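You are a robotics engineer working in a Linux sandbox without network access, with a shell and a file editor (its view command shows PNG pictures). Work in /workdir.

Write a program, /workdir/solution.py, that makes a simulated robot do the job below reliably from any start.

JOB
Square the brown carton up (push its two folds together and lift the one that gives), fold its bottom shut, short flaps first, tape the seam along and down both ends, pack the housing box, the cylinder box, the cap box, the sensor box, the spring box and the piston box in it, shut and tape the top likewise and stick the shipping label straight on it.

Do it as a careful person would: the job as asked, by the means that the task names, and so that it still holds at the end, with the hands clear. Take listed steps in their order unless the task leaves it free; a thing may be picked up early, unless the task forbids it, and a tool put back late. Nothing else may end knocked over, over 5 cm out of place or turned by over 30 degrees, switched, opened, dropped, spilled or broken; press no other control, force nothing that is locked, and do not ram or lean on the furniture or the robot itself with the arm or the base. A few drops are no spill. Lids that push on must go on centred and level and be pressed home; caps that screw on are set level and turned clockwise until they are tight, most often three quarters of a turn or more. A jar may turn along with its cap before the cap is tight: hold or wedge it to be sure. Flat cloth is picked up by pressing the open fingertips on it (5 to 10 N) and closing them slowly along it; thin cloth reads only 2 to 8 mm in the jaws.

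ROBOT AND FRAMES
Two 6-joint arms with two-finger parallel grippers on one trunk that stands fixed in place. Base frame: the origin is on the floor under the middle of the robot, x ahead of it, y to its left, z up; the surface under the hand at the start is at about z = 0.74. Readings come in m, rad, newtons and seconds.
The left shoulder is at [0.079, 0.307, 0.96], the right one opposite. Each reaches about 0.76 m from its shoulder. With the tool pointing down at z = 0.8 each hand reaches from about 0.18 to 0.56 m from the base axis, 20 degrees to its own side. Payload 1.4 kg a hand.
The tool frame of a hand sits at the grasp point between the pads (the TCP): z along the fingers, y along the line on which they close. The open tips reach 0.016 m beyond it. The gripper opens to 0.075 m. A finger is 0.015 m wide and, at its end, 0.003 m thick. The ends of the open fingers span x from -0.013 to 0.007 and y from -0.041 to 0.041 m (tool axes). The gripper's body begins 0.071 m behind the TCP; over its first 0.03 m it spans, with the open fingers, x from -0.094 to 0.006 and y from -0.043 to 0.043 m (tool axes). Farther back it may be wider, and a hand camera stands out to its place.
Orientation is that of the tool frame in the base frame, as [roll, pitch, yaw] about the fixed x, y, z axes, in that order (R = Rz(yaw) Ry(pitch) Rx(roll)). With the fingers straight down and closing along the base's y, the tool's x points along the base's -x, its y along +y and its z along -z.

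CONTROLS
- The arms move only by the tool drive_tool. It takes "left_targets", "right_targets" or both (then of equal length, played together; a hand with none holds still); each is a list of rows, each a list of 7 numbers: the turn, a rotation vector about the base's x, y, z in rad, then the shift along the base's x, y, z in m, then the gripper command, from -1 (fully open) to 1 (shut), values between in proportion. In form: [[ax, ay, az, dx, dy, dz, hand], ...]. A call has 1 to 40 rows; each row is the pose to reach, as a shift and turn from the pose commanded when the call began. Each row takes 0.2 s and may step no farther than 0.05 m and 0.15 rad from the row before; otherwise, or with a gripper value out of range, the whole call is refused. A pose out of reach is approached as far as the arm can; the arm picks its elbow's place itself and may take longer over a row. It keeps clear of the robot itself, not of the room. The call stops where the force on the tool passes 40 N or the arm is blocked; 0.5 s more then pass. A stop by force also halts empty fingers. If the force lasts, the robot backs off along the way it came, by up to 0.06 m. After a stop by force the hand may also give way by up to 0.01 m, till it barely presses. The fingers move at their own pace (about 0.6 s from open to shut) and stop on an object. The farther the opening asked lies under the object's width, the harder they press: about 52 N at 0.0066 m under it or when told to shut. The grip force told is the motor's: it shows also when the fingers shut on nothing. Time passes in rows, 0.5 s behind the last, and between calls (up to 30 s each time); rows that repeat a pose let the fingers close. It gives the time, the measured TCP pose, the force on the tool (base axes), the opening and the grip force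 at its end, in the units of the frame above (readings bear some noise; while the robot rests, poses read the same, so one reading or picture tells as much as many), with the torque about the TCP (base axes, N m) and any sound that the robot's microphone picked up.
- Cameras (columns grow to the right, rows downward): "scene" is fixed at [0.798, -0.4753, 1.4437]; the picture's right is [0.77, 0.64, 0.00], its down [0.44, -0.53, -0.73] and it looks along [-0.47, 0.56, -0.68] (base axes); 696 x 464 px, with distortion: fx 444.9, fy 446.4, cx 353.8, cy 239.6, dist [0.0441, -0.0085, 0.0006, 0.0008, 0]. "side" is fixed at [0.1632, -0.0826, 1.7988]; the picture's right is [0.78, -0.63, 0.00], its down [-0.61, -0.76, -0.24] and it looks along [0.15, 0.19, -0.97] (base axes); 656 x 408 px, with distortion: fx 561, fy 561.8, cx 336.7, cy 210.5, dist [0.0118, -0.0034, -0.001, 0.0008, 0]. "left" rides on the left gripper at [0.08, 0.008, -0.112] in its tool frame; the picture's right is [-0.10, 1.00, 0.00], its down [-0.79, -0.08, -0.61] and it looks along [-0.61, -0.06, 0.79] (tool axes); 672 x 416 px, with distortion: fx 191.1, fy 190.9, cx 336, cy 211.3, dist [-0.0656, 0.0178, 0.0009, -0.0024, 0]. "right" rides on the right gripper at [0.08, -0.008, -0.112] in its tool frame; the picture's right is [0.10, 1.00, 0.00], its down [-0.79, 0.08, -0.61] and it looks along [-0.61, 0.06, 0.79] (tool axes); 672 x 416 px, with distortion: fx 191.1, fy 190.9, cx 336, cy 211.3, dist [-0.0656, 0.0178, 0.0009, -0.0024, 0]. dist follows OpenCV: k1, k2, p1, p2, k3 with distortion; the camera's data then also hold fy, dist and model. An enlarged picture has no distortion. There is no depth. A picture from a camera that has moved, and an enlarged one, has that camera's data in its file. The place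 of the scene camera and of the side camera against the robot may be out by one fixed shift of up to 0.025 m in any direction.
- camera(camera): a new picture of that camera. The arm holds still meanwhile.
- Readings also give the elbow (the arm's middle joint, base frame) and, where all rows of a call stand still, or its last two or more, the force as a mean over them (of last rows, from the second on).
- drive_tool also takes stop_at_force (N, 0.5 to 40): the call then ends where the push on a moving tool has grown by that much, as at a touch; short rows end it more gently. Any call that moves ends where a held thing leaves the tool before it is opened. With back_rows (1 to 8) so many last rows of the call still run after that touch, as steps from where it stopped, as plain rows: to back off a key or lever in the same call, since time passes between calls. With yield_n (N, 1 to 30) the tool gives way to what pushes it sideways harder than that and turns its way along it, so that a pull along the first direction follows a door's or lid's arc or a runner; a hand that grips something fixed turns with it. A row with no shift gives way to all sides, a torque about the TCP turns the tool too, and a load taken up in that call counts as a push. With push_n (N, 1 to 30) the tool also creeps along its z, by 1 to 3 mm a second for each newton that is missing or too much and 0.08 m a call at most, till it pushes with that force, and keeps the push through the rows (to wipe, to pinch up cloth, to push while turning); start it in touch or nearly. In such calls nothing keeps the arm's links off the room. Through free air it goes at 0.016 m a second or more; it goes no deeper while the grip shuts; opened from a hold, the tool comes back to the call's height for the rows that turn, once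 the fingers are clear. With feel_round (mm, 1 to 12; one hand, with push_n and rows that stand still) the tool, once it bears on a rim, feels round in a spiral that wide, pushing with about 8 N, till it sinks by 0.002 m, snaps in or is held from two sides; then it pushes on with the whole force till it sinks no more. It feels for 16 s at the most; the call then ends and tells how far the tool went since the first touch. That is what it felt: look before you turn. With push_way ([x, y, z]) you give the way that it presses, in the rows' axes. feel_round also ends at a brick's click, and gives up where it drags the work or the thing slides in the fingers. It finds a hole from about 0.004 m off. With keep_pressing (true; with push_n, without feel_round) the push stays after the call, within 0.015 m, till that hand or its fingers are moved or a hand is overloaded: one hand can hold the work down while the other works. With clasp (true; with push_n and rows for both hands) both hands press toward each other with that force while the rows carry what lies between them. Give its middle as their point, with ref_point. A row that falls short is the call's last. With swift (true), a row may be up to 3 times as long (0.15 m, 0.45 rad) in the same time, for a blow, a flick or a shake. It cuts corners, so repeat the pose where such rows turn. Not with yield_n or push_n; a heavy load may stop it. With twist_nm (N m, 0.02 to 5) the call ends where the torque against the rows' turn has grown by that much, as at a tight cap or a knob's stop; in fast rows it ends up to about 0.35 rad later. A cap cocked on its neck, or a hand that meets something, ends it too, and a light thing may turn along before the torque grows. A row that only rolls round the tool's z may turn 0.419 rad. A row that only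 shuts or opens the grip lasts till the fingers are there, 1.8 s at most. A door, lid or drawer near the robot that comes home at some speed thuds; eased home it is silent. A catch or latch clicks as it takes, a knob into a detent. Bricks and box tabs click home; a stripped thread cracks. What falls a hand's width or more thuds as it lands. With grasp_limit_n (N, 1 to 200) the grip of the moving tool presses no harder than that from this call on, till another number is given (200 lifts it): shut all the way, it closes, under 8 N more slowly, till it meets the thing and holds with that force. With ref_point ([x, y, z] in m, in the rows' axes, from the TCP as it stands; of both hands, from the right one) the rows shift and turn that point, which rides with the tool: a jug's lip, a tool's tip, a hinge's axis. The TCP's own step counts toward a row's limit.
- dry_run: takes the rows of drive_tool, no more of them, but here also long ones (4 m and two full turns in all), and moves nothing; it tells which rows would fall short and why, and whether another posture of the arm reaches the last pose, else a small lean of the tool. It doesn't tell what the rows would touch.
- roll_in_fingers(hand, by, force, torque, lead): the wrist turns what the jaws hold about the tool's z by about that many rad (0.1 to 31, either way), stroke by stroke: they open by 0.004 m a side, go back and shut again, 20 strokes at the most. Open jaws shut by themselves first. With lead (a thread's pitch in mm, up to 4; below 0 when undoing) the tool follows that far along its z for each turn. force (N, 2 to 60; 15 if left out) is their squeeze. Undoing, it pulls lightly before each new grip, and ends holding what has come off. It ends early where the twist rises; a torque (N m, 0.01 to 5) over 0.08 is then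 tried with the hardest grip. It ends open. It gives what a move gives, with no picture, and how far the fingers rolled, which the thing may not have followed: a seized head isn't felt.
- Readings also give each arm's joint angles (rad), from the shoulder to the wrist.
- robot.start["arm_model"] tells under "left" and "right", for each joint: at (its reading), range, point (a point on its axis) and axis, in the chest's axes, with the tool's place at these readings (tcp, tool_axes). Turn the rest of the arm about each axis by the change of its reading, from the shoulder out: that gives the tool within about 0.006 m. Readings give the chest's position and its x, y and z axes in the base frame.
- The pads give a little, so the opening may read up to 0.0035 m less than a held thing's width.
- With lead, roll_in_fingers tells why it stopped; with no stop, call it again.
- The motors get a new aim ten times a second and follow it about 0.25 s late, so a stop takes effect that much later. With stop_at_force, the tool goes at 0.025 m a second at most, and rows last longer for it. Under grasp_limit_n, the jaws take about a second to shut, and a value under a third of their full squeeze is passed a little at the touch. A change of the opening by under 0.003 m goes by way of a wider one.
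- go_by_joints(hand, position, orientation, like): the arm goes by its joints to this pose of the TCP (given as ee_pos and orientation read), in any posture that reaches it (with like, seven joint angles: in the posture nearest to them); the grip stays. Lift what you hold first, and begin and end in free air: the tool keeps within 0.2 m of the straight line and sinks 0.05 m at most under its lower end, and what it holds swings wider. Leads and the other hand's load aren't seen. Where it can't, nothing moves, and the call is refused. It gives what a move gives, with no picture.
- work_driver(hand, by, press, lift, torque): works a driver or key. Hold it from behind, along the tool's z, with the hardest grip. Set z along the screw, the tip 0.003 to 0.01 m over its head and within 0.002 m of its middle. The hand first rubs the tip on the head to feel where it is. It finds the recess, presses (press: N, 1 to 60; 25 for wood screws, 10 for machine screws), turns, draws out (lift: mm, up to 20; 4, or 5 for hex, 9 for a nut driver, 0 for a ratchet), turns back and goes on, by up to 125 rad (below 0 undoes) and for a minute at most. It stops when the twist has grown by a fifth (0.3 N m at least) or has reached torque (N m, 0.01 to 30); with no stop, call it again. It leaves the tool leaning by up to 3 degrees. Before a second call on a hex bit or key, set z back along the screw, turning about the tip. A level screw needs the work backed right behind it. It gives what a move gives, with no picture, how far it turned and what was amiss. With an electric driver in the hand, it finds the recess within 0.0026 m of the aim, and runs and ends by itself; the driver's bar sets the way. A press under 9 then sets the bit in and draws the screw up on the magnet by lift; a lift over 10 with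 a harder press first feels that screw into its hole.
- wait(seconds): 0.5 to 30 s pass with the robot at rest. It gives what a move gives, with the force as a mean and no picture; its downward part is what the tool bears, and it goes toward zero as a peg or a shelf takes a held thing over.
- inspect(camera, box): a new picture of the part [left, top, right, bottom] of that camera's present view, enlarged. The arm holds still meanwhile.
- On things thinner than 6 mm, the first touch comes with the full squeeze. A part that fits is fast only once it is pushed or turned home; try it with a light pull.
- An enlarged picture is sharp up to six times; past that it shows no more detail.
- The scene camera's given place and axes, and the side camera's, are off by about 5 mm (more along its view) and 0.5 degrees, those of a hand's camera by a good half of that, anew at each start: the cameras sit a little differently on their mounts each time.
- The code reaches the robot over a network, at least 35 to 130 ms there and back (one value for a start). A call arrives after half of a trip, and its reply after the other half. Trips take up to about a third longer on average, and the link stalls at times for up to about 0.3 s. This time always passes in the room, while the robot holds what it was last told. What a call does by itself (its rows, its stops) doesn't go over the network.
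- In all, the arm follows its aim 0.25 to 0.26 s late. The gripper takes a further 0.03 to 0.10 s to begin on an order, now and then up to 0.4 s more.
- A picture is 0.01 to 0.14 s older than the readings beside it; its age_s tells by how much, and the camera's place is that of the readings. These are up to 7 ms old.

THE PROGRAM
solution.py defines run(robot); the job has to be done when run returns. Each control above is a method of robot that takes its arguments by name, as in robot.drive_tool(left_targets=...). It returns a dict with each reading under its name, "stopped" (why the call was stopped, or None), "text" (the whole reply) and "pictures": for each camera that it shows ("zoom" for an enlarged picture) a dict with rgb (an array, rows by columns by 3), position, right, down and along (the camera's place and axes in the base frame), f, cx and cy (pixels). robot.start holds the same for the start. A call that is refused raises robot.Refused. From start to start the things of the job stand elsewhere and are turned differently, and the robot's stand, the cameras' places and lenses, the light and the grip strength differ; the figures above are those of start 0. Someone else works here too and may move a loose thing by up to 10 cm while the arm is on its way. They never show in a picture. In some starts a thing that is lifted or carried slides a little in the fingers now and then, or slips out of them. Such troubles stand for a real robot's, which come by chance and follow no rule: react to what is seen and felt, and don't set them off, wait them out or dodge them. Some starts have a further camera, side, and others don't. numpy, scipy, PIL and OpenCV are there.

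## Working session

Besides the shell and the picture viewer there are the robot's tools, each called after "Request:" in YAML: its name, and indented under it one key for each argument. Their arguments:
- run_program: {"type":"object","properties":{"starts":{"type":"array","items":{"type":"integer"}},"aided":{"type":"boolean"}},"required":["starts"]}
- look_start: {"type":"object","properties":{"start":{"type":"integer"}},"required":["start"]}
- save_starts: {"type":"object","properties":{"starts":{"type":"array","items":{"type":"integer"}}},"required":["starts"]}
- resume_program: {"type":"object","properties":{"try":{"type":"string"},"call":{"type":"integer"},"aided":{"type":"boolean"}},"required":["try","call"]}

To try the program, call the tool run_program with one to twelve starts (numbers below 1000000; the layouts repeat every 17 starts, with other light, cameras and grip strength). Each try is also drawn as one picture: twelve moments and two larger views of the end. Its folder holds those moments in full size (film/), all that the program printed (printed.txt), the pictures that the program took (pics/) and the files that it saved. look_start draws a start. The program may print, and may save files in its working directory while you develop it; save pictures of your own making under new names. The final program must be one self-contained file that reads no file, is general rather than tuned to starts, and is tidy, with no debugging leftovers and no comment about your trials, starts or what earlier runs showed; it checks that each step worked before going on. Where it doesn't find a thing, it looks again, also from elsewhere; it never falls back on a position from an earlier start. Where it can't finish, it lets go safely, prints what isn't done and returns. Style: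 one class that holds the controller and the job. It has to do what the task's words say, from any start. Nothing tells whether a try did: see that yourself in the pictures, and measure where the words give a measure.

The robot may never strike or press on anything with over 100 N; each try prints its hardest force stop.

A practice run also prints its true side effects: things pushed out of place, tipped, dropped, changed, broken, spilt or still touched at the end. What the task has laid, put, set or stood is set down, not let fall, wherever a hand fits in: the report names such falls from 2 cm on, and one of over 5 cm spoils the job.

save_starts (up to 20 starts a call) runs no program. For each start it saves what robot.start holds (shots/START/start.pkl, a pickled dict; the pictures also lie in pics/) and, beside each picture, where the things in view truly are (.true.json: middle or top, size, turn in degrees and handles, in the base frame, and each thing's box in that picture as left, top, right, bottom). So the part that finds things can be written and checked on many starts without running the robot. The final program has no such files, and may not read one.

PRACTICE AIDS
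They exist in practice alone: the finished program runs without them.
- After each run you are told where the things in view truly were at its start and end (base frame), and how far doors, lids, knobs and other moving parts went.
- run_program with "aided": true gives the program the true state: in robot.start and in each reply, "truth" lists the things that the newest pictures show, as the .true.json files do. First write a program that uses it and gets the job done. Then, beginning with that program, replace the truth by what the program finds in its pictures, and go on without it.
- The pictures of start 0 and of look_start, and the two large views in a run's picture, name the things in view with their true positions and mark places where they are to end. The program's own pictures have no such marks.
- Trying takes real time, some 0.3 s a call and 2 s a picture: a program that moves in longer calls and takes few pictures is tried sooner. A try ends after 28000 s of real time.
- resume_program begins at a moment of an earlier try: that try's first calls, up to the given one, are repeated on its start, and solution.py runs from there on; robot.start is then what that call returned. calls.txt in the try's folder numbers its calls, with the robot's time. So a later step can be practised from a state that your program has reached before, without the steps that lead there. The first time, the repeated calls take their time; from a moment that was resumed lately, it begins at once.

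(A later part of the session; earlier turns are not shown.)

Request:
run_program:
  starts: [235,236,237,238,239,240,241,242,243,244]

```text
start 235: the program ran to its end; ended at 1513 s after 471 calls; force stops 0; side effects: none; picture: runs/117_start235/film.png
truly, at the start (base frame, m): brown carton middle [0.475, 0.023, 0.742], turned -62.0 degrees; housing box middle [0.355, 0.239, 0.763], turned 96.0 degrees; brown carton inside top [0.44, 0.004, 0.818], turned -62.0 degrees; cylinder box middle [0.345, 0.369, 0.765], turned 91.0 degrees; cap box middle [0.435, 0.245, 0.766], turned 93.0 degrees; sensor box middle [0.425, 0.375, 0.761], turned 97.0 degrees; spring box middle [0.508, 0.251, 0.762], turned 98.0 degrees; piston box middle [0.498, 0.38, 0.763], turned 92.0 degrees; shipping label middle [0.636, -0.411, 0.815], turned -91.0 degrees; brown carton front bottom flap middle [0.401, -0.017, 0.742], turned to 0.0 degrees (shut 90.0, open 0.0); brown carton left bottom flap middle [0.388, 0.016, 0.748], turned to 0.0 degrees (shut 90.0, open 0.0); brown carton back bottom flap middle [0.472, -0.149, 0.751], turned to 0.0 degrees (shut 90.0, open 0.0); brown carton left wall middle [0.458, 0.054, 0.748], turned to 2.0 degrees (shut 90.0, open 0.0); order board middle [0.435, 0.313, 0.744], turned 94.0 degrees; brown carton back wall middle [0.546, -0.109, 0.751], turned to 178.0 degrees (shut 90.0, open 0.0); brown carton left top flap middle [0.529, 0.092, 0.748], turned to 0.0 degrees (shut 90.0, open 0.0)
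truly, at the end (base frame, m): brown carton middle [0.467, 0.024, 0.787], turned -39.0 degrees; housing box middle [0.483, -0.047, 0.762], turned 135.0 degrees; brown carton inside top [0.419, -0.036, 0.748], turned -39.0 degrees; cylinder box middle [0.444, -0.095, 0.764], turned -38.0 degrees; cap box middle [0.374, -0.037, 0.765], turned -41.0 degrees; sensor box middle [0.413, 0.005, 0.76], turned -38.0 degrees; spring box middle [0.402, -0.067, 0.796], turned 142.0 degrees; piston box middle [0.438, -0.016, 0.791], turned 139.0 degrees; shipping label middle [0.395, -0.063, 0.835], turned -130.0 degrees; red tape gun middle [0.428, -0.411, 0.769], turned -93.0 degrees; order board middle [0.435, 0.313, 0.744], turned 94.0 degrees; brown carton back wall middle [0.376, -0.1, 0.787], turned to 92.1 degrees (shut 90.0, open 0.0); brown carton back top flap middle [0.399, -0.07, 0.833], turned to 90.1 degrees (shut 90.0, open 0.0); brown carton right top flap middle [0.478, -0.085, 0.829], turned to 89.9 degrees (shut 90.0, open 0.0); brown carton left wall middle [0.334, 0.032, 0.787], turned to 87.9 degrees (shut 90.0, open 0.0); brown carton left top flap middle [0.365, 0.009, 0.829], turned to 89.9 degrees (shut 90.0, open 0.0)
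truly, parts that move: brown carton front bottom flap turns from 90 (shut) to 0 (open) degrees: 0 at the start, -1.4 to 90.7 on the way, 90 at the end; brown carton left bottom flap turns from 90 (shut) to 0 (open) degrees: 0 at the start, -0.4 to 167.6 on the way, 89.7 at the end; brown carton back bottom flap turns from 90 (shut) to 0 (open) degrees: 0 at the start, -1.5 to 90.5 on the way, 90 at the end; brown carton left wall turns from 90 (shut) to 0 (open) degrees: 2 at the start, 2 to 91.4 on the way, 87.9 at the end; brown carton back wall turns from 90 (shut) to 0 (open) degrees: 178 at the start, 53.9 to 178 on the way, 92.1 at the end; brown carton left top flap turns from 90 (shut) to 0 (open) degrees: 0 at the start, -1.1 to 109 on the way, 89.9 at the end; brown carton front top flap turns from 90 (shut) to 0 (open) degrees: 0 at the start, -1.1 to 90.3 on the way, 90.2 at the end; brown carton back top flap turns from 90 (shut) to 0 (open) degrees: 0 at the start, -4.8 to 90.3 on the way, 90.1 at the end

start 236: the program ran to its end; ended at 1464 s after 468 calls; force stops 0; side effects: none; picture: runs/117_start236/film.png
truly, at the start (base frame, m): brown carton middle [0.443, -0.098, 0.742], turned -47.0 degrees; housing box middle [0.343, 0.139, 0.763], turned 93.0 degrees; brown carton inside top [0.414, -0.125, 0.818], turned -47.0 degrees; cylinder box middle [0.339, 0.269, 0.765], turned 88.0 degrees; cap box middle [0.423, 0.141, 0.766], turned 90.0 degrees; sensor box middle [0.419, 0.271, 0.761], turned 94.0 degrees; spring box middle [0.496, 0.143, 0.762], turned 95.0 degrees; piston box middle [0.492, 0.273, 0.763], turned 89.0 degrees; shipping label middle [0.583, -0.47, 0.815], turned -122.0 degrees; brown carton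 left bottom flap middle [0.361, -0.127, 0.748], turned to 0.0 degrees (shut 90.0, open 0.0); brown carton front bottom flap middle [0.382, -0.155, 0.742], turned to 0.0 degrees (shut 90.0, open 0.0); order board middle [0.426, 0.209, 0.744], turned 91.0 degrees; brown carton left wall middle [0.419, -0.072, 0.748], turned to 2.0 degrees (shut 90.0, open 0.0); brown carton left top flap middle [0.478, -0.018, 0.748], turned to 0.0 degrees (shut 90.0, open 0.0); brown carton back bottom flap middle [0.484, -0.265, 0.751], turned to 0.0 degrees (shut 90.0, open 0.0); brown carton front top flap middle [0.505, -0.041, 0.742], turned to 0.0 degrees (shut 90.0, open 0.0)
truly, at the end (base frame, m): brown carton middle [0.476, -0.02, 0.787], turned -45.0 degrees; housing box middle [0.484, -0.091, 0.762], turned 128.0 degrees; brown carton inside top [0.423, -0.075, 0.748], turned -45.0 degrees; cylinder box middle [0.442, -0.132, 0.764], turned 138.0 degrees; cap box middle [0.378, -0.07, 0.765], turned -42.0 degrees; sensor box middle [0.418, -0.028, 0.76], turned -44.0 degrees; spring box middle [0.404, -0.103, 0.796], turned 137.0 degrees; piston box middle [0.442, -0.054, 0.791], turned 134.0 degrees; shipping label middle [0.397, -0.101, 0.835], turned -134.0 degrees; red tape gun middle [0.404, -0.516, 0.769], turned -90.0 degrees; brown carton back wall middle [0.371, -0.132, 0.787], turned to 91.4 degrees (shut 90.0, open 0.0); order board middle [0.426, 0.209, 0.744], turned 91.0 degrees; brown carton back top flap middle [0.398, -0.105, 0.833], turned to 90.2 degrees (shut 90.0, open 0.0); brown carton right top flap middle [0.476, -0.128, 0.829], turned to 89.9 degrees (shut 90.0, open 0.0); brown carton right wall middle [0.503, -0.155, 0.787], turned to 88.6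 degrees (shut 90.0, open 0.0); brown carton back bottom flap middle [0.398, -0.105, 0.742], turned to 90.0 degrees (shut 90.0, open 0.0)
truly, parts that move: brown carton left bottom flap turns from 90 (shut) to 0 (open) degrees: 0 at the start, -0.3 to 172 on the way, 89.7 at the end; brown carton front bottom flap turns from 90 (shut) to 0 (open) degrees: 0 at the start, 0 to 90.8 on the way, 90 at the end; brown carton left wall turns from 90 (shut) to 0 (open) degrees: 2 at the start, 2 to 91.5 on the way, 88.6 at the end; brown carton left top flap turns from 90 (shut) to 0 (open) degrees: 0 at the start, 0 to 109 on the way, 89.9 at the end; brown carton back bottom flap turns from 90 (shut) to 0 (open) degrees: 0 at the start, -0.9 to 90.6 on the way, 90 at the end; brown carton front top flap turns from 90 (shut) to 0 (open) degrees: 0 at the start, -1.2 to 90.3 on the way, 90.2 at the end; brown carton back wall turns from 90 (shut) to 0 (open) degrees: 178 at the start, 49.9 to 178 on the way, 91.4 at the end; brown carton right bottom flap turns from 90 (shut) to 0 (open) degrees: -0 at the start, -0 to 167.6 on the way, 89.9 at the end

start 237: the program ran to its end; ended at 1486 s after 448 calls; force stops 0; side effects: none; picture: runs/117_start237/film.png
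truly, at the start (base frame, m): brown carton middle [0.367, 0.103, 0.742], turned -93.0 degrees; housing box middle [0.218, 0.363, 0.763], turned 96.0 degrees; brown carton inside top [0.328, 0.105, 0.818], turned -93.0 degrees; cylinder box middle [0.209, 0.492, 0.765], turned 91.0 degrees; cap box middle [0.298, 0.369, 0.766], turned 93.0 degrees; sensor box middle [0.288, 0.498, 0.761], turned 97.0 degrees; spring box middle [0.371, 0.374, 0.762], turned 98.0 degrees; piston box middle [0.361, 0.504, 0.763], turned 92.0 degrees; shipping label middle [0.454, -0.276, 0.815], turned -110.0 degrees; brown carton front bottom flap middle [0.284, 0.107, 0.742], turned to 0.0 degrees (shut 90.0, open 0.0); brown carton back bottom flap middle [0.275, -0.042, 0.751], turned to 0.0 degrees (shut 90.0, open 0.0); brown carton left bottom flap middle [0.289, 0.142, 0.748], turned to 0.0 degrees (shut 90.0, open 0.0); brown carton back wall middle [0.359, -0.047, 0.751], turned to 178.0 degrees (shut 90.0, open 0.0); brown carton right bottom flap middle [0.277, -0.078, 0.744], turned to -0.0 degrees (shut 90.0, open 0.0); brown carton left wall middle [0.369, 0.138, 0.748], turned to 2.0 degrees (shut 90.0, open 0.0); brown carton right wall middle [0.357, -0.082, 0.744], turned to 2.0 degrees (shut 90.0, open 0.0)
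truly, at the end (base frame, m): brown carton middle [0.479, -0.004, 0.787], turned -43.0 degrees; housing box middle [0.489, -0.076, 0.762], turned -48.0 degrees; brown carton inside top [0.427, -0.06, 0.748], turned -43.0 degrees; cylinder box middle [0.444, -0.117, 0.764], turned -41.0 degrees; cap box middle [0.378, -0.053, 0.765], turned 135.0 degrees; sensor box middle [0.426, -0.017, 0.76], turned 133.0 degrees; piston box middle [0.443, -0.036, 0.79], turned -44.0 degrees; shipping label middle [0.401, -0.089, 0.835], turned -133.0 degrees; red tape gun middle [0.281, -0.403, 0.769], turned -93.0 degrees; order board middle [0.298, 0.437, 0.744], turned 94.0 degrees; label feeder middle [0.479, -0.285, 0.777], turned -110.0 degrees; brown carton back wall middle [0.378, -0.12, 0.787], turned to 91.9 degrees (shut 90.0, open 0.0); brown carton back top flap middle [0.404, -0.092, 0.833], turned to 90.1 degrees (shut 90.0, open 0.0); hose plug middle [0.498, 0.442, 0.746], turned 90.0 degrees; hose plug middle [0.498, -0.472, 0.746], turned -90.0 degrees; hose plug middle [0.498, 0.478, 0.746], turned -90.0 degrees
truly, parts that move: brown carton front bottom flap turns from 90 (shut) to 0 (open) degrees: 0 at the start, 0 to 90.8 on the way, 90 at the end; brown carton back bottom flap turns from 90 (shut) to 0 (open) degrees: 0 at the start, -1.7 to 90.6 on the way, 90 at the end; brown carton left bottom flap turns from 90 (shut) to 0 (open) degrees: 0 at the start, -0.7 to 170.5 on the way, 89.7 at the end; brown carton back wall turns from 90 (shut) to 0 (open) degrees: 178 at the start, 55 to 178 on the way, 91.9 at the end; brown carton right bottom flap turns from 90 (shut) to 0 (open) degrees: -0 at the start, -0.1 to 169.7 on the way, 89.7 at the end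; brown carton left wall turns from 90 (shut) to 0 (open) degrees: 2 at the start, 2 to 91.8 on the way, 88.1 at the end; brown carton right wall turns from 90 (shut) to 0 (open) degrees: 2 at the start, 2 to 125 on the way, 88.1 at the end; brown carton back top flap turns from 90 (shut) to 0 (open) degrees: 0 at the start, -4.7 to 90.3 on the way, 90.1 at the end

start 238: the program ran to its end; ended at 1844 s after 583 calls; force stops 0; side effects: none; picture: runs/117_start238/film.png
truly, at the start (base frame, m): brown carton middle [0.281, 0.073, 0.742], turned -26.0 degrees; housing box middle [0.398, 0.46, 0.763], turned -86.0 degrees; brown carton inside top [0.263, 0.038, 0.818], turned -26.0 degrees; cylinder box middle [0.402, 0.33, 0.765], turned -91.0 degrees; cap box middle [0.318, 0.458, 0.766], turned -89.0 degrees; sensor box middle [0.322, 0.328, 0.761], turned -85.0 degrees; spring box middle [0.245, 0.455, 0.762], turned -84.0 degrees; piston box middle [0.249, 0.325, 0.763], turned -90.0 degrees; shipping label middle [0.441, -0.294, 0.815], turned -120.0 degrees; brown carton left wall middle [0.25, 0.089, 0.748], turned to 2.0 degrees (shut 90.0, open 0.0); brown carton left bottom flap middle [0.214, 0.017, 0.748], turned to 0.0 degrees (shut 90.0, open 0.0); brown carton front bottom flap middle [0.244, -0.002, 0.742], turned to 0.0 degrees (shut 90.0, open 0.0); order board middle [0.315, 0.389, 0.744], turned -88.0 degrees; brown carton left top flap middle [0.285, 0.161, 0.748], turned to 0.0 degrees (shut 90.0, open 0.0); brown carton front top flap middle [0.318, 0.149, 0.742], turned to 0.0 degrees (shut 90.0, open 0.0); brown carton back wall middle [0.415, 0.007, 0.751], turned to 178.0 degrees (shut 90.0, open 0.0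)
truly, at the end (base frame, m): brown carton middle [0.473, -0.007, 0.787], turned -46.0 degrees; housing box middle [0.473, -0.077, 0.762], turned 129.0 degrees; brown carton inside top [0.417, -0.06, 0.748], turned -46.0 degrees; cylinder box middle [0.432, -0.119, 0.764], turned -41.0 degrees; cap box middle [0.364, -0.052, 0.765], turned -50.0 degrees; sensor box middle [0.409, -0.015, 0.76], turned -47.0 degrees; spring box middle [0.395, -0.088, 0.796], turned 135.0 degrees; piston box middle [0.435, -0.042, 0.791], turned -47.0 degrees; shipping label middle [0.393, -0.087, 0.835], turned -136.0 degrees; red tape gun middle [0.258, -0.435, 0.769], turned -97.0 degrees; order board middle [0.315, 0.389, 0.744], turned -88.0 degrees; label feeder middle [0.464, -0.307, 0.777], turned -120.0 degrees; brown carton back wall middle [0.364, -0.116, 0.787], turned to 91.5 degrees (shut 90.0, open 0.0); brown carton back top flap middle [0.392, -0.09, 0.833], turned to 90.2 degrees (shut 90.0, open 0.0); hose plug middle [0.498, 0.442, 0.746], turned 90.0 degrees; hose plug middle [0.498, -0.472, 0.746], turned -90.0 degrees
truly, parts that move: brown carton left wall turns from 90 (shut) to 0 (open) degrees: 2 at the start, 2 to 91.3 on the way, 88.5 at the end; brown carton left bottom flap turns from 90 (shut) to 0 (open) degrees: 0 at the start, -1.1 to 171.9 on the way, 89.7 at the end; brown carton front bottom flap turns from 90 (shut) to 0 (open) degrees: 0 at the start, 0 to 90.9 on the way, 90 at the end; brown carton left top flap turns from 90 (shut) to 0 (open) degrees: 0 at the start, -1.4 to 108.1 on the way, 89.9 at the end; brown carton front top flap turns from 90 (shut) to 0 (open) degrees: 0 at the start, -1.3 to 90.3 on the way, 90.2 at the end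; brown carton back wall turns from 90 (shut) to 0 (open) degrees: 178 at the start, 54.5 to 178 on the way, 91.5 at the end; brown carton back bottom flap turns from 90 (shut) to 0 (open) degrees: 0 at the start, -1.3 to 90.6 on the way, 90 at the end; brown carton back top flap turns from 90 (shut) to 0 (open) degrees: 0 at the start, -6 to 90.3 on the way, 90.2 at the end
Trouble: the left hand does not hold what it should
Trouble: stopped in row 7 (left hand): the held thing left the tool; the commanded pose is now the measured one
Trouble: the tape has a gap
Trouble: the left hand does not get down to where it should

start 239: the program ran to its end; ended at 1498 s after 495 calls; force stops 0; side effects: none; picture: runs/117_start239/film.png
truly, at the start (base frame, m): brown carton middle [0.486, 0.012, 0.742], turned -82.0 degrees; housing box middle [0.51, 0.253, 0.763], turned 175.0 degrees; brown carton inside top [0.447, 0.006, 0.818], turned -82.0 degrees; cylinder box middle [0.381, 0.269, 0.765], turned 170.0 degrees; cap box middle [0.52, 0.332, 0.766], turned 172.0 degrees; sensor box middle [0.391, 0.349, 0.761], turned 176.0 degrees; spring box middle [0.529, 0.405, 0.762], turned 177.0 degrees; piston box middle [0.4, 0.421, 0.763], turned 171.0 degrees; shipping label middle [0.592, -0.372, 0.815], turned -75.0 degrees; brown carton front bottom flap middle [0.403, 0.0, 0.742], turned to 0.0 degrees (shut 90.0, open 0.0); brown carton left bottom flap middle [0.402, 0.035, 0.748], turned to 0.0 degrees (shut 90.0, open 0.0); order board middle [0.453, 0.346, 0.744], turned 173.0 degrees; brown carton back bottom flap middle [0.425, -0.148, 0.751], turned to 0.0 degrees (shut 90.0, open 0.0); brown carton left wall middle [0.481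, 0.047, 0.748], turned to 2.0 degrees (shut 90.0, open 0.0); brown carton right bottom flap middle [0.433, -0.182, 0.744], turned to -0.0 degrees (shut 90.0, open 0.0); brown carton back wall middle [0.507, -0.136, 0.751], turned to 178.0 degrees (shut 90.0, open 0.0)
truly, at the end (base frame, m): brown carton middle [0.446, 0.074, 0.787], turned -36.0 degrees; housing box middle [0.465, 0.003, 0.763], turned 140.0 degrees; brown carton inside top [0.401, 0.012, 0.748], turned -36.0 degrees; cylinder box middle [0.425, -0.043, 0.765], turned 143.0 degrees; cap box middle [0.349, 0.013, 0.766], turned 145.0 degrees; sensor box middle [0.523, 0.133, 0.753], turned 42.0 degrees; spring box middle [0.529, 0.405, 0.762], turned 177.0 degrees; piston box middle [0.4, 0.421, 0.763], turned 171.0 degrees; shipping label middle [0.592, -0.372, 0.815], turned -75.0 degrees; red tape gun middle [0.386, -0.492, 0.769], turned -90.0 degrees; order board middle [0.453, 0.346, 0.744], turned 173.0 degrees; brown carton left top flap middle [0.312, 0.077, 0.867], turned to 0.6 degrees (shut 90.0, open 0.0); brown carton back top flap middle [0.359, -0.051, 0.871], turned to 1.2 degrees (shut 90.0, open 0.0); brown carton left wall middle [0.312, 0.077, 0.787], turned to 88.6 degrees (shut 90.0, open 0.0); brown carton front top flap middle [0.446, 0.074, 0.871], turned to -0.3 degrees (shut 90.0, open 0.0); brown carton back wall middle [0.358, -0.052, 0.787], turned to 91.4 degrees (shut 90.0, open 0.0)
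truly, parts that move: brown carton front bottom flap turns from 90 (shut) to 0 (open) degrees: 0 at the start, 0 to 90.9 on the way, 90.4 at the end; brown carton left bottom flap turns from 90 (shut) to 0 (open) degrees: 0 at the start, -0.3 to 171.6 on the way, 90.1 at the end; brown carton back bottom flap turns from 90 (shut) to 0 (open) degrees: 0 at the start, -1.2 to 90.7 on the way, 90.3 at the end; brown carton left wall turns from 90 (shut) to 0 (open) degrees: 2 at the start, 2 to 90.9 on the way, 88.6 at the end; brown carton right bottom flap turns from 90 (shut) to 0 (open) degrees: -0 at the start, -0 to 172 on the way, 90.2 at the end; brown carton back wall turns from 90 (shut) to 0 (open) degrees: 178 at the start, 51.7 to 178 on the way, 91.4 at the end; brown carton right wall turns from 90 (shut) to 0 (open) degrees: 2 at the start, 2 to 128.3 on the way, 88.6 at the end; brown carton right top flap turns from 90 (shut) to 0 (open) degrees: -0 at the start, -0 to 2 on the way, 1.5 at the end
Trouble: stopped in row 18 (left hand): the held thing left the tool; the commanded pose is now the measured one
Trouble: the sensor is not where it was
Trouble: the sensor is not where it was
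Trouble: the sensor is not where it was
Trouble: the sensor is not where it was
Not done: pack the sensor box, pack the spring box, pack the piston box, fold the short top flaps, shut and tape the top, lay the label on, press the label down

start 240: the program ran to its end; ended at 659 s after 146 calls; force stops 0; side effects: none; picture: runs/117_start240/film.png
truly, at the start (base frame, m): brown carton middle [0.302, -0.127, 0.742], turned -128.0 degrees; housing box middle [0.389, 0.109, 0.763], turned 47.0 degrees; brown carton inside top [0.271, -0.103, 0.818], turned -128.0 degrees; cylinder box middle [0.481, 0.201, 0.765], turned 42.0 degrees; cap box middle [0.445, 0.053, 0.766], turned 44.0 degrees; sensor box middle [0.537, 0.144, 0.761], turned 48.0 degrees; spring box middle [0.496, 0.001, 0.762], turned 49.0 degrees; piston box middle [0.589, 0.092, 0.763], turned 43.0 degrees; shipping label middle [0.139, -0.533, 0.815], turned -150.0 degrees; brown carton left top flap middle [0.386, -0.149, 0.748], turned to 0.0 degrees (shut 90.0, open 0.0); brown carton front top flap middle [0.368, -0.179, 0.742], turned to 0.0 degrees (shut 90.0, open 0.0); brown carton left wall middle [0.323, -0.1, 0.748], turned to 2.0 degrees (shut 90.0, open 0.0); brown carton back top flap middle [0.276, -0.297, 0.751], turned to 0.0 degrees (shut 90.0, open 0.0); brown carton back wall middle [0.21, -0.246, 0.751], turned to 178.0 degrees (shut 90.0, open 0.0); brown carton left bottom flap middle [0.26, -0.051, 0.748], turned to 0.0 degrees (shut 90.0, open 0.0); brown carton front bottom flap middle [0.236, -0.076, 0.742], turned to 0.0 degrees (shut 90.0, open 0.0)
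truly, at the end (base frame, m): brown carton middle [0.323, -0.189, 0.742], turned -110.0 degrees; housing box middle [0.389, 0.109, 0.763], turned 47.0 degrees; brown carton inside top [0.286, -0.175, 0.818], turned -110.0 degrees; cylinder box middle [0.481, 0.201, 0.765], turned 42.0 degrees; cap box middle [0.445, 0.053, 0.766], turned 44.0 degrees; sensor box middle [0.537, 0.144, 0.761], turned 48.0 degrees; spring box middle [0.496, 0.001, 0.762], turned 49.0 degrees; piston box middle [0.589, 0.092, 0.763], turned 43.0 degrees; shipping label middle [0.139, -0.533, 0.815], turned -150.0 degrees; brown carton back wall middle [0.272, -0.33, 0.751], turned to 178.0 degrees (shut 90.0, open 0.0); brown carton back bottom flap middle [0.194, -0.301, 0.751], turned to 0.0 degrees (shut 90.0, open 0.0); brown carton back top flap middle [0.351, -0.358, 0.751], turned to -0.9 degrees (shut 90.0, open 0.0); label feeder middle [0.152, -0.556, 0.777], turned -150.0 degrees; brown carton front bottom flap middle [0.244, -0.16, 0.742], turned to 0.1 degrees (shut 90.0, open 0.0); brown carton front top flap middle [0.402, -0.217, 0.742], turned to 0.1 degrees (shut 90.0, open 0.0); brown carton left wall middle [0.335, -0.156, 0.748], turned to 2.0 degrees (shut 90.0, open 0.0)
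truly, parts that move: brown carton left top flap turns from 90 (shut) to 0 (open) degrees: 0 at the start, 0 to 0 on the way, 0 at the end; brown carton front top flap turns from 90 (shut) to 0 (open) degrees: 0 at the start, 0 to 0.1 on the way, 0.1 at the end; brown carton left wall turns from 90 (shut) to 0 (open) degrees: 2 at the start, 2 to 2 on the way, 2 at the end; brown carton back top flap turns from 90 (shut) to 0 (open) degrees: 0 at the start, -0.9 to 0 on the way, -0.9 at the end; brown carton back wall turns from 90 (shut) to 0 (open) degrees: 178 at the start, 178 to 178 on the way, 178 at the end; brown carton left bottom flap turns from 90 (shut) to 0 (open) degrees: 0 at the start, 0 to 0 on the way, 0 at the end; brown carton front bottom flap turns from 90 (shut) to 0 (open) degrees: 0 at the start, 0 to 0.1 on the way, 0.1 at the end; brown carton back bottom flap turns from 90 (shut) to 0 (open) degrees: 0 at the start, 0 to 0 on the way, 0 at the end
Trouble: there is no room to work
Trouble: there is no room to work
Trouble: there is no room to work
Trouble: there is no room to work
Trouble: there is no room to work
Not done: square the carton up, stand it on end, fold the short bottom flaps, shut and tape the bottom, lay the carton down, turn it upright, pack the housing box, pack the cylinder box, pack the cap box, pack the sensor box, pack the spring box, pack the piston box, fold the short top flaps, shut and tape the top, lay the label on, press the label down

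start 241: the program ran to its end; ended at 1406 s after 442 calls; force stops 0; side effects: none; picture: runs/117_start241/film.png
truly, at the start (base frame, m): housing box middle [0.52, 0.457, 0.763], turned -84.0 degrees; brown carton inside top [0.408, 0.073, 0.818], turned -110.0 degrees; cylinder box middle [0.528, 0.327, 0.765], turned -89.0 degrees; cap box middle [0.44, 0.452, 0.766], turned -87.0 degrees; sensor box middle [0.449, 0.322, 0.761], turned -83.0 degrees; spring box middle [0.367, 0.447, 0.762], turned -82.0 degrees; piston box middle [0.376, 0.317, 0.763], turned -88.0 degrees; shipping label middle [0.601, -0.294, 0.815], turned -72.0 degrees; brown carton back bottom flap middle [0.317, -0.053, 0.751], turned to 0.0 degrees (shut 90.0, open 0.0); brown carton right bottom flap middle [0.308, -0.087, 0.744], turned to -0.0 degrees (shut 90.0, open 0.0); brown carton front bottom flap middle [0.367, 0.088, 0.742], turned to 0.0 degrees (shut 90.0, open 0.0); brown carton back wall middle [0.396, -0.081, 0.751], turned to 178.0 degrees (shut 90.0, open 0.0); brown carton left bottom flap middle [0.382, 0.12, 0.748], turned to 0.0 degrees (shut 90.0, open 0.0); order board middle [0.44, 0.383, 0.744], turned -86.0 degrees; brown carton right wall middle [0.384, -0.114, 0.744], turned to 2.0 degrees (shut 90.0, open 0.0); brown carton left wall middle [0.457, 0.093, 0.748], turned to 2.0 degrees (shut 90.0, open 0.0)
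truly, at the end (base frame, m): brown carton middle [0.482, 0.005, 0.787], turned -39.0 degrees; housing box middle [0.496, -0.067, 0.762], turned 134.0 degrees; brown carton inside top [0.434, -0.054, 0.748], turned -39.0 degrees; cylinder box middle [0.456, -0.111, 0.764], turned -37.0 degrees; cap box middle [0.384, -0.052, 0.765], turned -42.0 degrees; sensor box middle [0.427, -0.011, 0.76], turned -40.0 degrees; spring box middle [0.417, -0.083, 0.796], turned -38.0 degrees; piston box middle [0.452, -0.032, 0.79], turned -41.0 degrees; shipping label middle [0.411, -0.085, 0.835], turned -130.0 degrees; red tape gun middle [0.389, -0.418, 0.769], turned -97.0 degrees; order board middle [0.44, 0.383, 0.744], turned -86.0 degrees; brown carton back wall middle [0.389, -0.117, 0.787], turned to 91.5 degrees (shut 90.0, open 0.0); brown carton back top flap middle [0.413, -0.087, 0.833], turned to 90.2 degrees (shut 90.0, open 0.0); brown carton right top flap middle [0.492, -0.102, 0.829], turned to 89.9 degrees (shut 90.0, open 0.0); brown carton back bottom flap middle [0.413, -0.087, 0.742], turned to 90.0 degrees (shut 90.0, open 0.0); brown carton left top flap middle [0.379, -0.009, 0.829], turned to 89.9 degrees (shut 90.0, open 0.0)
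truly, parts that move: brown carton back bottom flap turns from 90 (shut) to 0 (open) degrees: 0 at the start, -1.4 to 90.6 on the way, 90 at the end; brown carton right bottom flap turns from 90 (shut) to 0 (open) degrees: -0 at the start, -0 to 168.3 on the way, 89.7 at the end; brown carton front bottom flap turns from 90 (shut) to 0 (open) degrees: 0 at the start, 0 to 90.9 on the way, 90 at the end; brown carton back wall turns from 90 (shut) to 0 (open) degrees: 178 at the start, 54.4 to 178 on the way, 91.5 at the end; brown carton left bottom flap turns from 90 (shut) to 0 (open) degrees: 0 at the start, -0.3 to 172 on the way, 89.7 at the end; brown carton right wall turns from 90 (shut) to 0 (open) degrees: 2 at the start, 2 to 125.6 on the way, 88.5 at the end; brown carton left wall turns from 90 (shut) to 0 (open) degrees: 2 at the start, 2 to 91 on the way, 88.5 at the end; brown carton back top flap turns from 90 (shut) to 0 (open) degrees: 0 at the start, -6.3 to 90.3 on the way, 90.2 at the end

start 242: the program ran to its end; ended at 1577 s after 504 calls; force stops 0; side effects: none; picture: runs/117_start242/film.png
truly, at the start (base frame, m): brown carton middle [0.368, -0.034, 0.742], turned -101.0 degrees; housing box middle [0.45, 0.333, 0.763], turned -92.0 degrees; brown carton inside top [0.329, -0.026, 0.818], turned -101.0 degrees; cylinder box middle [0.441, 0.203, 0.765], turned -97.0 degrees; cap box middle [0.37, 0.338, 0.766], turned -95.0 degrees; sensor box middle [0.362, 0.208, 0.761], turned -91.0 degrees; spring box middle [0.297, 0.343, 0.762], turned -90.0 degrees; piston box middle [0.289, 0.213, 0.763], turned -96.0 degrees; shipping label middle [0.506, -0.466, 0.815], turned -106.0 degrees; brown carton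 back bottom flap middle [0.256, -0.164, 0.751], turned to 0.0 degrees (shut 90.0, open 0.0); brown carton front bottom flap middle [0.286, -0.017, 0.742], turned to 0.0 degrees (shut 90.0, open 0.0); brown carton left bottom flap middle [0.297, 0.016, 0.748], turned to 0.0 degrees (shut 90.0, open 0.0); brown carton back wall middle [0.338, -0.181, 0.751], turned to 178.0 degrees (shut 90.0, open 0.0); brown carton left wall middle [0.375, 0.0, 0.748], turned to 2.0 degrees (shut 90.0, open 0.0); order board middle [0.361, 0.27, 0.744], turned -94.0 degrees; brown carton back top flap middle [0.42, -0.198, 0.751], turned to 0.0 degrees (shut 90.0, open 0.0)
truly, at the end (base frame, m): brown carton middle [0.489, -0.032, 0.787], turned -42.0 degrees; housing box middle [0.498, -0.102, 0.762], turned 134.0 degrees; brown carton inside top [0.438, -0.089, 0.748], turned -42.0 degrees; cylinder box middle [0.456, -0.148, 0.764], turned -43.0 degrees; cap box middle [0.389, -0.087, 0.765], turned 138.0 degrees; sensor box middle [0.428, -0.041, 0.76], turned 138.0 degrees; spring box middle [0.421, -0.118, 0.796], turned -40.0 degrees; piston box middle [0.459, -0.069, 0.791], turned -43.0 degrees; shipping label middle [0.519, -0.467, 0.816], turned -112.0 degrees; order board middle [0.361, 0.27, 0.744], turned -94.0 degrees; red tape gun middle [0.367, -0.482, 0.769], turned -89.0 degrees; brown carton back wall middle [0.39, -0.15, 0.787], turned to 92.1 degrees (shut 90.0, open 0.0); brown carton back top flap middle [0.416, -0.121, 0.833], turned to 90.0 degrees (shut 90.0, open 0.0); brown carton right top flap middle [0.494, -0.141, 0.829], turned to 90.0 degrees (shut 90.0, open 0.0); label feeder middle [0.53, -0.473, 0.777], turned -106.0 degrees; brown carton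 left top flap middle [0.386, -0.041, 0.829], turned to 90.0 degrees (shut 90.0, open 0.0)
truly, parts that move: brown carton back bottom flap turns from 90 (shut) to 0 (open) degrees: 0 at the start, -1.7 to 90.6 on the way, 90 at the end; brown carton front bottom flap turns from 90 (shut) to 0 (open) degrees: 0 at the start, 0 to 90.7 on the way, 90 at the end; brown carton left bottom flap turns from 90 (shut) to 0 (open) degrees: 0 at the start, 0 to 169.7 on the way, 89.7 at the end; brown carton back wall turns from 90 (shut) to 0 (open) degrees: 178 at the start, 54.4 to 178 on the way, 92.1 at the end; brown carton left wall turns from 90 (shut) to 0 (open) degrees: 2 at the start, 2 to 91.4 on the way, 87.9 at the end; brown carton back top flap turns from 90 (shut) to 0 (open) degrees: 0 at the start, -3.4 to 90.3 on the way, 90 at the end; brown carton left top flap turns from 90 (shut) to 0 (open) degrees: 0 at the start, 0 to 108.9 on the way, 90 at the end; brown carton front top flap turns from 90 (shut) to 0 (open) degrees: 0 at the start, -0.8 to 90.3 on the way, 90.3 at the end
Trouble: the label does not hang in the fingers as it should
Trouble: the label's end no longer sticks out of the feeder
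Trouble: the label's end no longer sticks out of the feeder
Trouble: the label's end no longer sticks out of the feeder
Trouble: the label's end no longer sticks out of the feeder
Not done: lay the label on, press the label down

start 243: the program ran to its end; ended at 1438 s after 447 calls; force stops 0; side effects: none; picture: runs/117_start243/film.png
truly, at the start (base frame, m): housing box middle [0.559, 0.381, 0.763], turned -103.0 degrees; brown carton inside top [0.429, 0.017, 0.818], turned -93.0 degrees; cylinder box middle [0.526, 0.255, 0.765], turned -108.0 degrees; cap box middle [0.482, 0.401, 0.766], turned -106.0 degrees; sensor box middle [0.449, 0.275, 0.761], turned -102.0 degrees; spring box middle [0.411, 0.42, 0.762], turned -101.0 degrees; piston box middle [0.378, 0.294, 0.763], turned -107.0 degrees; shipping label middle [0.593, -0.413, 0.815], turned -107.0 degrees; brown carton front bottom flap middle [0.385, 0.019, 0.742], turned to 0.0 degrees (shut 90.0, open 0.0); brown carton back bottom flap middle [0.376, -0.13, 0.751], turned to 0.0 degrees (shut 90.0, open 0.0); brown carton left bottom flap middle [0.391, 0.054, 0.748], turned to 0.0 degrees (shut 90.0, open 0.0); brown carton right bottom flap middle [0.378, -0.166, 0.744], turned to -0.0 degrees (shut 90.0, open 0.0); brown carton back wall middle [0.459, -0.135, 0.751], turned to 178.0 degrees (shut 90.0, open 0.0); brown carton left wall middle [0.47, 0.049, 0.748], turned to 2.0 degrees (shut 90.0, open 0.0); brown carton right wall middle [0.457, -0.171, 0.744], turned to 2.0 degrees (shut 90.0, open 0.0); order board middle [0.46, 0.337, 0.744], turned -105.0 degrees
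truly, at the end (base frame, m): brown carton middle [0.473, -0.015, 0.787], turned -43.0 degrees; housing box middle [0.487, -0.087, 0.762], turned 132.0 degrees; brown carton inside top [0.421, -0.071, 0.748], turned -43.0 degrees; cylinder box middle [0.442, -0.131, 0.764], turned 140.0 degrees; cap box middle [0.371, -0.066, 0.765], turned 135.0 degrees; sensor box middle [0.419, -0.03, 0.76], turned -45.0 degrees; spring box middle [0.407, -0.103, 0.796], turned 139.0 degrees; piston box middle [0.442, -0.052, 0.79], turned -45.0 degrees; shipping label middle [0.397, -0.095, 0.835], turned -133.0 degrees; red tape gun middle [0.431, -0.463, 0.769], turned -83.0 degrees; order board middle [0.46, 0.337, 0.744], turned -105.0 degrees; brown carton back wall middle [0.373, -0.131, 0.787], turned to 92.5 degrees (shut 90.0, open 0.0); brown carton back top flap middle [0.399, -0.103, 0.833], turned to 90.1 degrees (shut 90.0, open 0.0); brown carton right top flap middle [0.476, -0.124, 0.829], turned to 89.9 degrees (shut 90.0, open 0.0); brown carton back bottom flap middle [0.399, -0.103, 0.742], turned to 90.0 degrees (shut 90.0, open 0.0); brown carton right wall middle [0.505, -0.149, 0.787], turned to 87.5 degrees (shut 90.0, open 0.0)
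truly, parts that move: brown carton front bottom flap turns from 90 (shut) to 0 (open) degrees: 0 at the start, -1.4 to 90.7 on the way, 90 at the end; brown carton back bottom flap turns from 90 (shut) to 0 (open) degrees: 0 at the start, -1.6 to 90.5 on the way, 90 at the end; brown carton left bottom flap turns from 90 (shut) to 0 (open) degrees: 0 at the start, -0.2 to 172 on the way, 89.7 at the end; brown carton right bottom flap turns from 90 (shut) to 0 (open) degrees: -0 at the start, -0 to 169.8 on the way, 89.7 at the end; brown carton back wall turns from 90 (shut) to 0 (open) degrees: 178 at the start, 55.4 to 178 on the way, 92.5 at the end; brown carton left wall turns from 90 (shut) to 0 (open) degrees: 2 at the start, 2 to 90.8 on the way, 87.5 at the end; brown carton right wall turns from 90 (shut) to 0 (open) degrees: 2 at the start, 2 to 124.6 on the way, 87.5 at the end; brown carton front top flap turns from 90 (shut) to 0 (open) degrees: 0 at the start, 0 to 90.3 on the way, 90.2 at the end

start 244: the program ran to its end; ended at 1505 s after 474 calls; force stops 0; side effects: none; picture: runs/117_start244/film.png
truly, at the start (base frame, m): housing box middle [0.507, 0.343, 0.763], turned -89.0 degrees; brown carton inside top [0.449, -0.066, 0.818], turned -93.0 degrees; cylinder box middle [0.505, 0.213, 0.765], turned -94.0 degrees; cap box middle [0.427, 0.344, 0.766], turned -92.0 degrees; sensor box middle [0.425, 0.214, 0.761], turned -88.0 degrees; spring box middle [0.354, 0.345, 0.762], turned -87.0 degrees; piston box middle [0.352, 0.215, 0.763], turned -93.0 degrees; shipping label middle [0.562, -0.453, 0.815], turned -98.0 degrees; brown carton front bottom flap middle [0.405, -0.063, 0.742], turned to 0.0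 degrees (shut 90.0, open 0.0); brown carton left bottom flap middle [0.411, -0.029, 0.748], turned to 0.0 degrees (shut 90.0, open 0.0); brown carton back bottom flap middle [0.396, -0.213, 0.751], turned to 0.0 degrees (shut 90.0, open 0.0); order board middle [0.421, 0.276, 0.744], turned -91.0 degrees; brown carton right bottom flap middle [0.398, -0.248, 0.744], turned to -0.0 degrees (shut 90.0, open 0.0); brown carton left wall middle [0.49, -0.033, 0.748], turned to 2.0 degrees (shut 90.0, open 0.0); brown carton back wall middle [0.48, -0.218, 0.751], turned to 178.0 degrees (shut 90.0, open 0.0); brown carton right wall middle [0.477, -0.253, 0.744], turned to 2.0 degrees (shut 90.0, open 0.0)
truly, at the end (base frame, m): brown carton middle [0.48, 0.001, 0.787], turned -40.0 degrees; housing box middle [0.496, -0.074, 0.762], turned 142.0 degrees; brown carton inside top [0.43, -0.057, 0.748], turned -40.0 degrees; cylinder box middle [0.452, -0.115, 0.764], turned -40.0 degrees; cap box middle [0.384, -0.057, 0.765], turned -40.0 degrees; sensor box middle [0.426, -0.017, 0.76], turned 139.0 degrees; spring box middle [0.413, -0.084, 0.796], turned 140.0 degrees; piston box middle [0.452, -0.036, 0.79], turned 141.0 degrees; shipping label middle [0.409, -0.087, 0.835], turned -131.0 degrees; order board middle [0.421, 0.276, 0.744], turned -91.0 degrees; red tape gun middle [0.385, -0.52, 0.769], turned -102.0 degrees; brown carton back wall middle [0.384, -0.119, 0.787], turned to 91.6 degrees (shut 90.0, open 0.0); brown carton back top flap middle [0.408, -0.09, 0.833], turned to 90.1 degrees (shut 90.0, open 0.0); brown carton right top flap middle [0.487, -0.107, 0.829], turned to 89.9 degrees (shut 90.0, open 0.0); brown carton back bottom flap middle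 [0.408, -0.09, 0.742], turned to 90.0 degrees (shut 90.0, open 0.0); brown carton right wall middle [0.517, -0.131, 0.787], turned to 88.4 degrees (shut 90.0, open 0.0)
truly, parts that move: brown carton front bottom flap turns from 90 (shut) to 0 (open) degrees: 0 at the start, 0 to 90.8 on the way, 90 at the end; brown carton left bottom flap turns from 90 (shut) to 0 (open) degrees: 0 at the start, -0.9 to 171.9 on the way, 89.7 at the end; brown carton back bottom flap turns from 90 (shut) to 0 (open) degrees: 0 at the start, -1.1 to 90.6 on the way, 90 at the end; brown carton right bottom flap turns from 90 (shut) to 0 (open) degrees: -0 at the start, -0 to 166.9 on the way, 89.7 at the end; brown carton left wall turns from 90 (shut) to 0 (open) degrees: 2 at the start, 2 to 91 on the way, 88.4 at the end; brown carton back wall turns from 90 (shut) to 0 (open) degrees: 178 at the start, 52.3 to 178 on the way, 91.6 at the end; brown carton right wall turns from 90 (shut) to 0 (open) degrees: 2 at the start, 2 to 127.7 on the way, 88.4 at the end; brown carton left top flap turns from 90 (shut) to 0 (open) degrees: 0 at the start, 0 to 113.1 on the way, 89.9 at the end
Trouble: the left hand does not hold what it should
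```

```bash
cd /workdir; tail -n 12 runs/117_start*/printed.txt | cut -c1-220; cat tools/ends.py | head -20; python3 tools/ends.py 117
```

```text
==> runs/117_start235/printed.txt <==

==> runs/117_start236/printed.txt <==

==> runs/117_start237/printed.txt <==

==> runs/117_start238/printed.txt <==
Trouble: the left hand does not hold what it should
Trouble: stopped in row 7 (left hand): the held thing left the tool; the commanded pose is now the measured one
Trouble: the tape has a gap
Trouble: the left hand does not get down to where it should

==> runs/117_start239/printed.txt <==
Trouble: stopped in row 18 (left hand): the held thing left the tool; the commanded pose is now the measured one
Trouble: the sensor is not where it was
Trouble: the sensor is not where it was
Trouble: the sensor is not where it was
Trouble: the sensor is not where it was
Not done: pack the sensor box, pack the spring box, pack the piston box, fold the short top flaps, shut and tape the top, lay the label on, press the label down

==> runs/117_start240/printed.txt <==
Trouble: there is no room to work
Trouble: there is no room to work
Trouble: there is no room to work
Trouble: there is no room to work
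Trouble: there is no room to work
Not done: square the carton up, stand it on end, fold the short bottom flaps, shut and tape the bottom, lay the carton down, turn it upright, pack the housing box, pack the cylinder box, pack the cap box, pack the sensor

==> runs/117_start241/printed.txt <==

==> runs/117_start242/printed.txt <==
Trouble: the label does not hang in the fingers as it should
Trouble: the label's end no longer sticks out of the feeder
Trouble: the label's end no longer sticks out of the feeder
Trouble: the label's end no longer sticks out of the feeder
Trouble: the label's end no longer sticks out of the feeder
Not done: lay the label on, press the label down

==> runs/117_start243/printed.txt <==

==> runs/117_start244/printed.txt <==
Trouble: the left hand does not hold what it should
"""montage of a clean run's last hand views (top) and its bottom-tape check: python3 tools/ends.py RUN"""
import sys,glob,os,json,cv2,numpy as np
def groups(d):
    P=sorted(glob.glob(d+'/pics/*.png'),key=lambda p:int(os.path.basename(p).split('_')[0]))
    return [P[i:i+3] for i in range(len(P)-2) if [p.split('_')[-1][:-4] for p in P[i:i+3]]==['zoom','left','right']]
def mid(p,w=85,size=200):
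    im=cv2.imread(p); j=json.load(open(p[:-3]+'json')); h,W=im.shape[:2]
    a=np.degrees(np.arctan2(j['right'][2],-j['down'][2])); c=(j['cx'],j['cy']-j['f']*np.tan(np.radians(27)))
    f=im.astype(float)+4; r=np.log(f[...,2]/f[...,0]); r-=np.median(r); m=cv2.GaussianBlur((r>.45).astype(np.float32),(0,0),25)
    yy,xx=np.mgrid[:h,:W]; m*=np.hypot(xx-c[0],yy-c[1])<70; c=np.unravel_index(m.argmax(),m.shape)[::-1]
    M=cv2.getRotationMatrix2D((float(c[0]),float(c[1])),a,size/2/w*191/j['f']); M[:,2]+=size/2-np.array(c); o=cv2.warpAffine(im,M,(size,size),flags=cv2.INTER_CUBIC)
    return (o*110./np.median(o)).clip(0,255).astype(np.uint8)
def tape(p):
    f=mid(p).astype(float)[40:160,40:160]+4; r=np.log(f[...,2]/f[...,0]); return (r>np.median(r)+.35).mean()
rows=[]
for d in sorted(glob.glob(f'/workdir/runs/{sys.argv[1]}_*')):
    G=groups(d); t=[min(tape(g[1]),tape(g[2]))>.06 for g in G]
    k=next((i for i in range(5,len(G)-1) if t[i] and not t[i+1]),0)
    while t[k-1] and k>0 and len(sys.argv)<3 and not t[k+1]: k-=1
    r=np.hstack([mid(G[k][1]),mid(G[k][2]),mid(G[-1][1]),mid(G[-1][2])]); cv2.putText(r,d[-3:],(3,16),0,.6,(0,255,255),2); rows.append(r)
```

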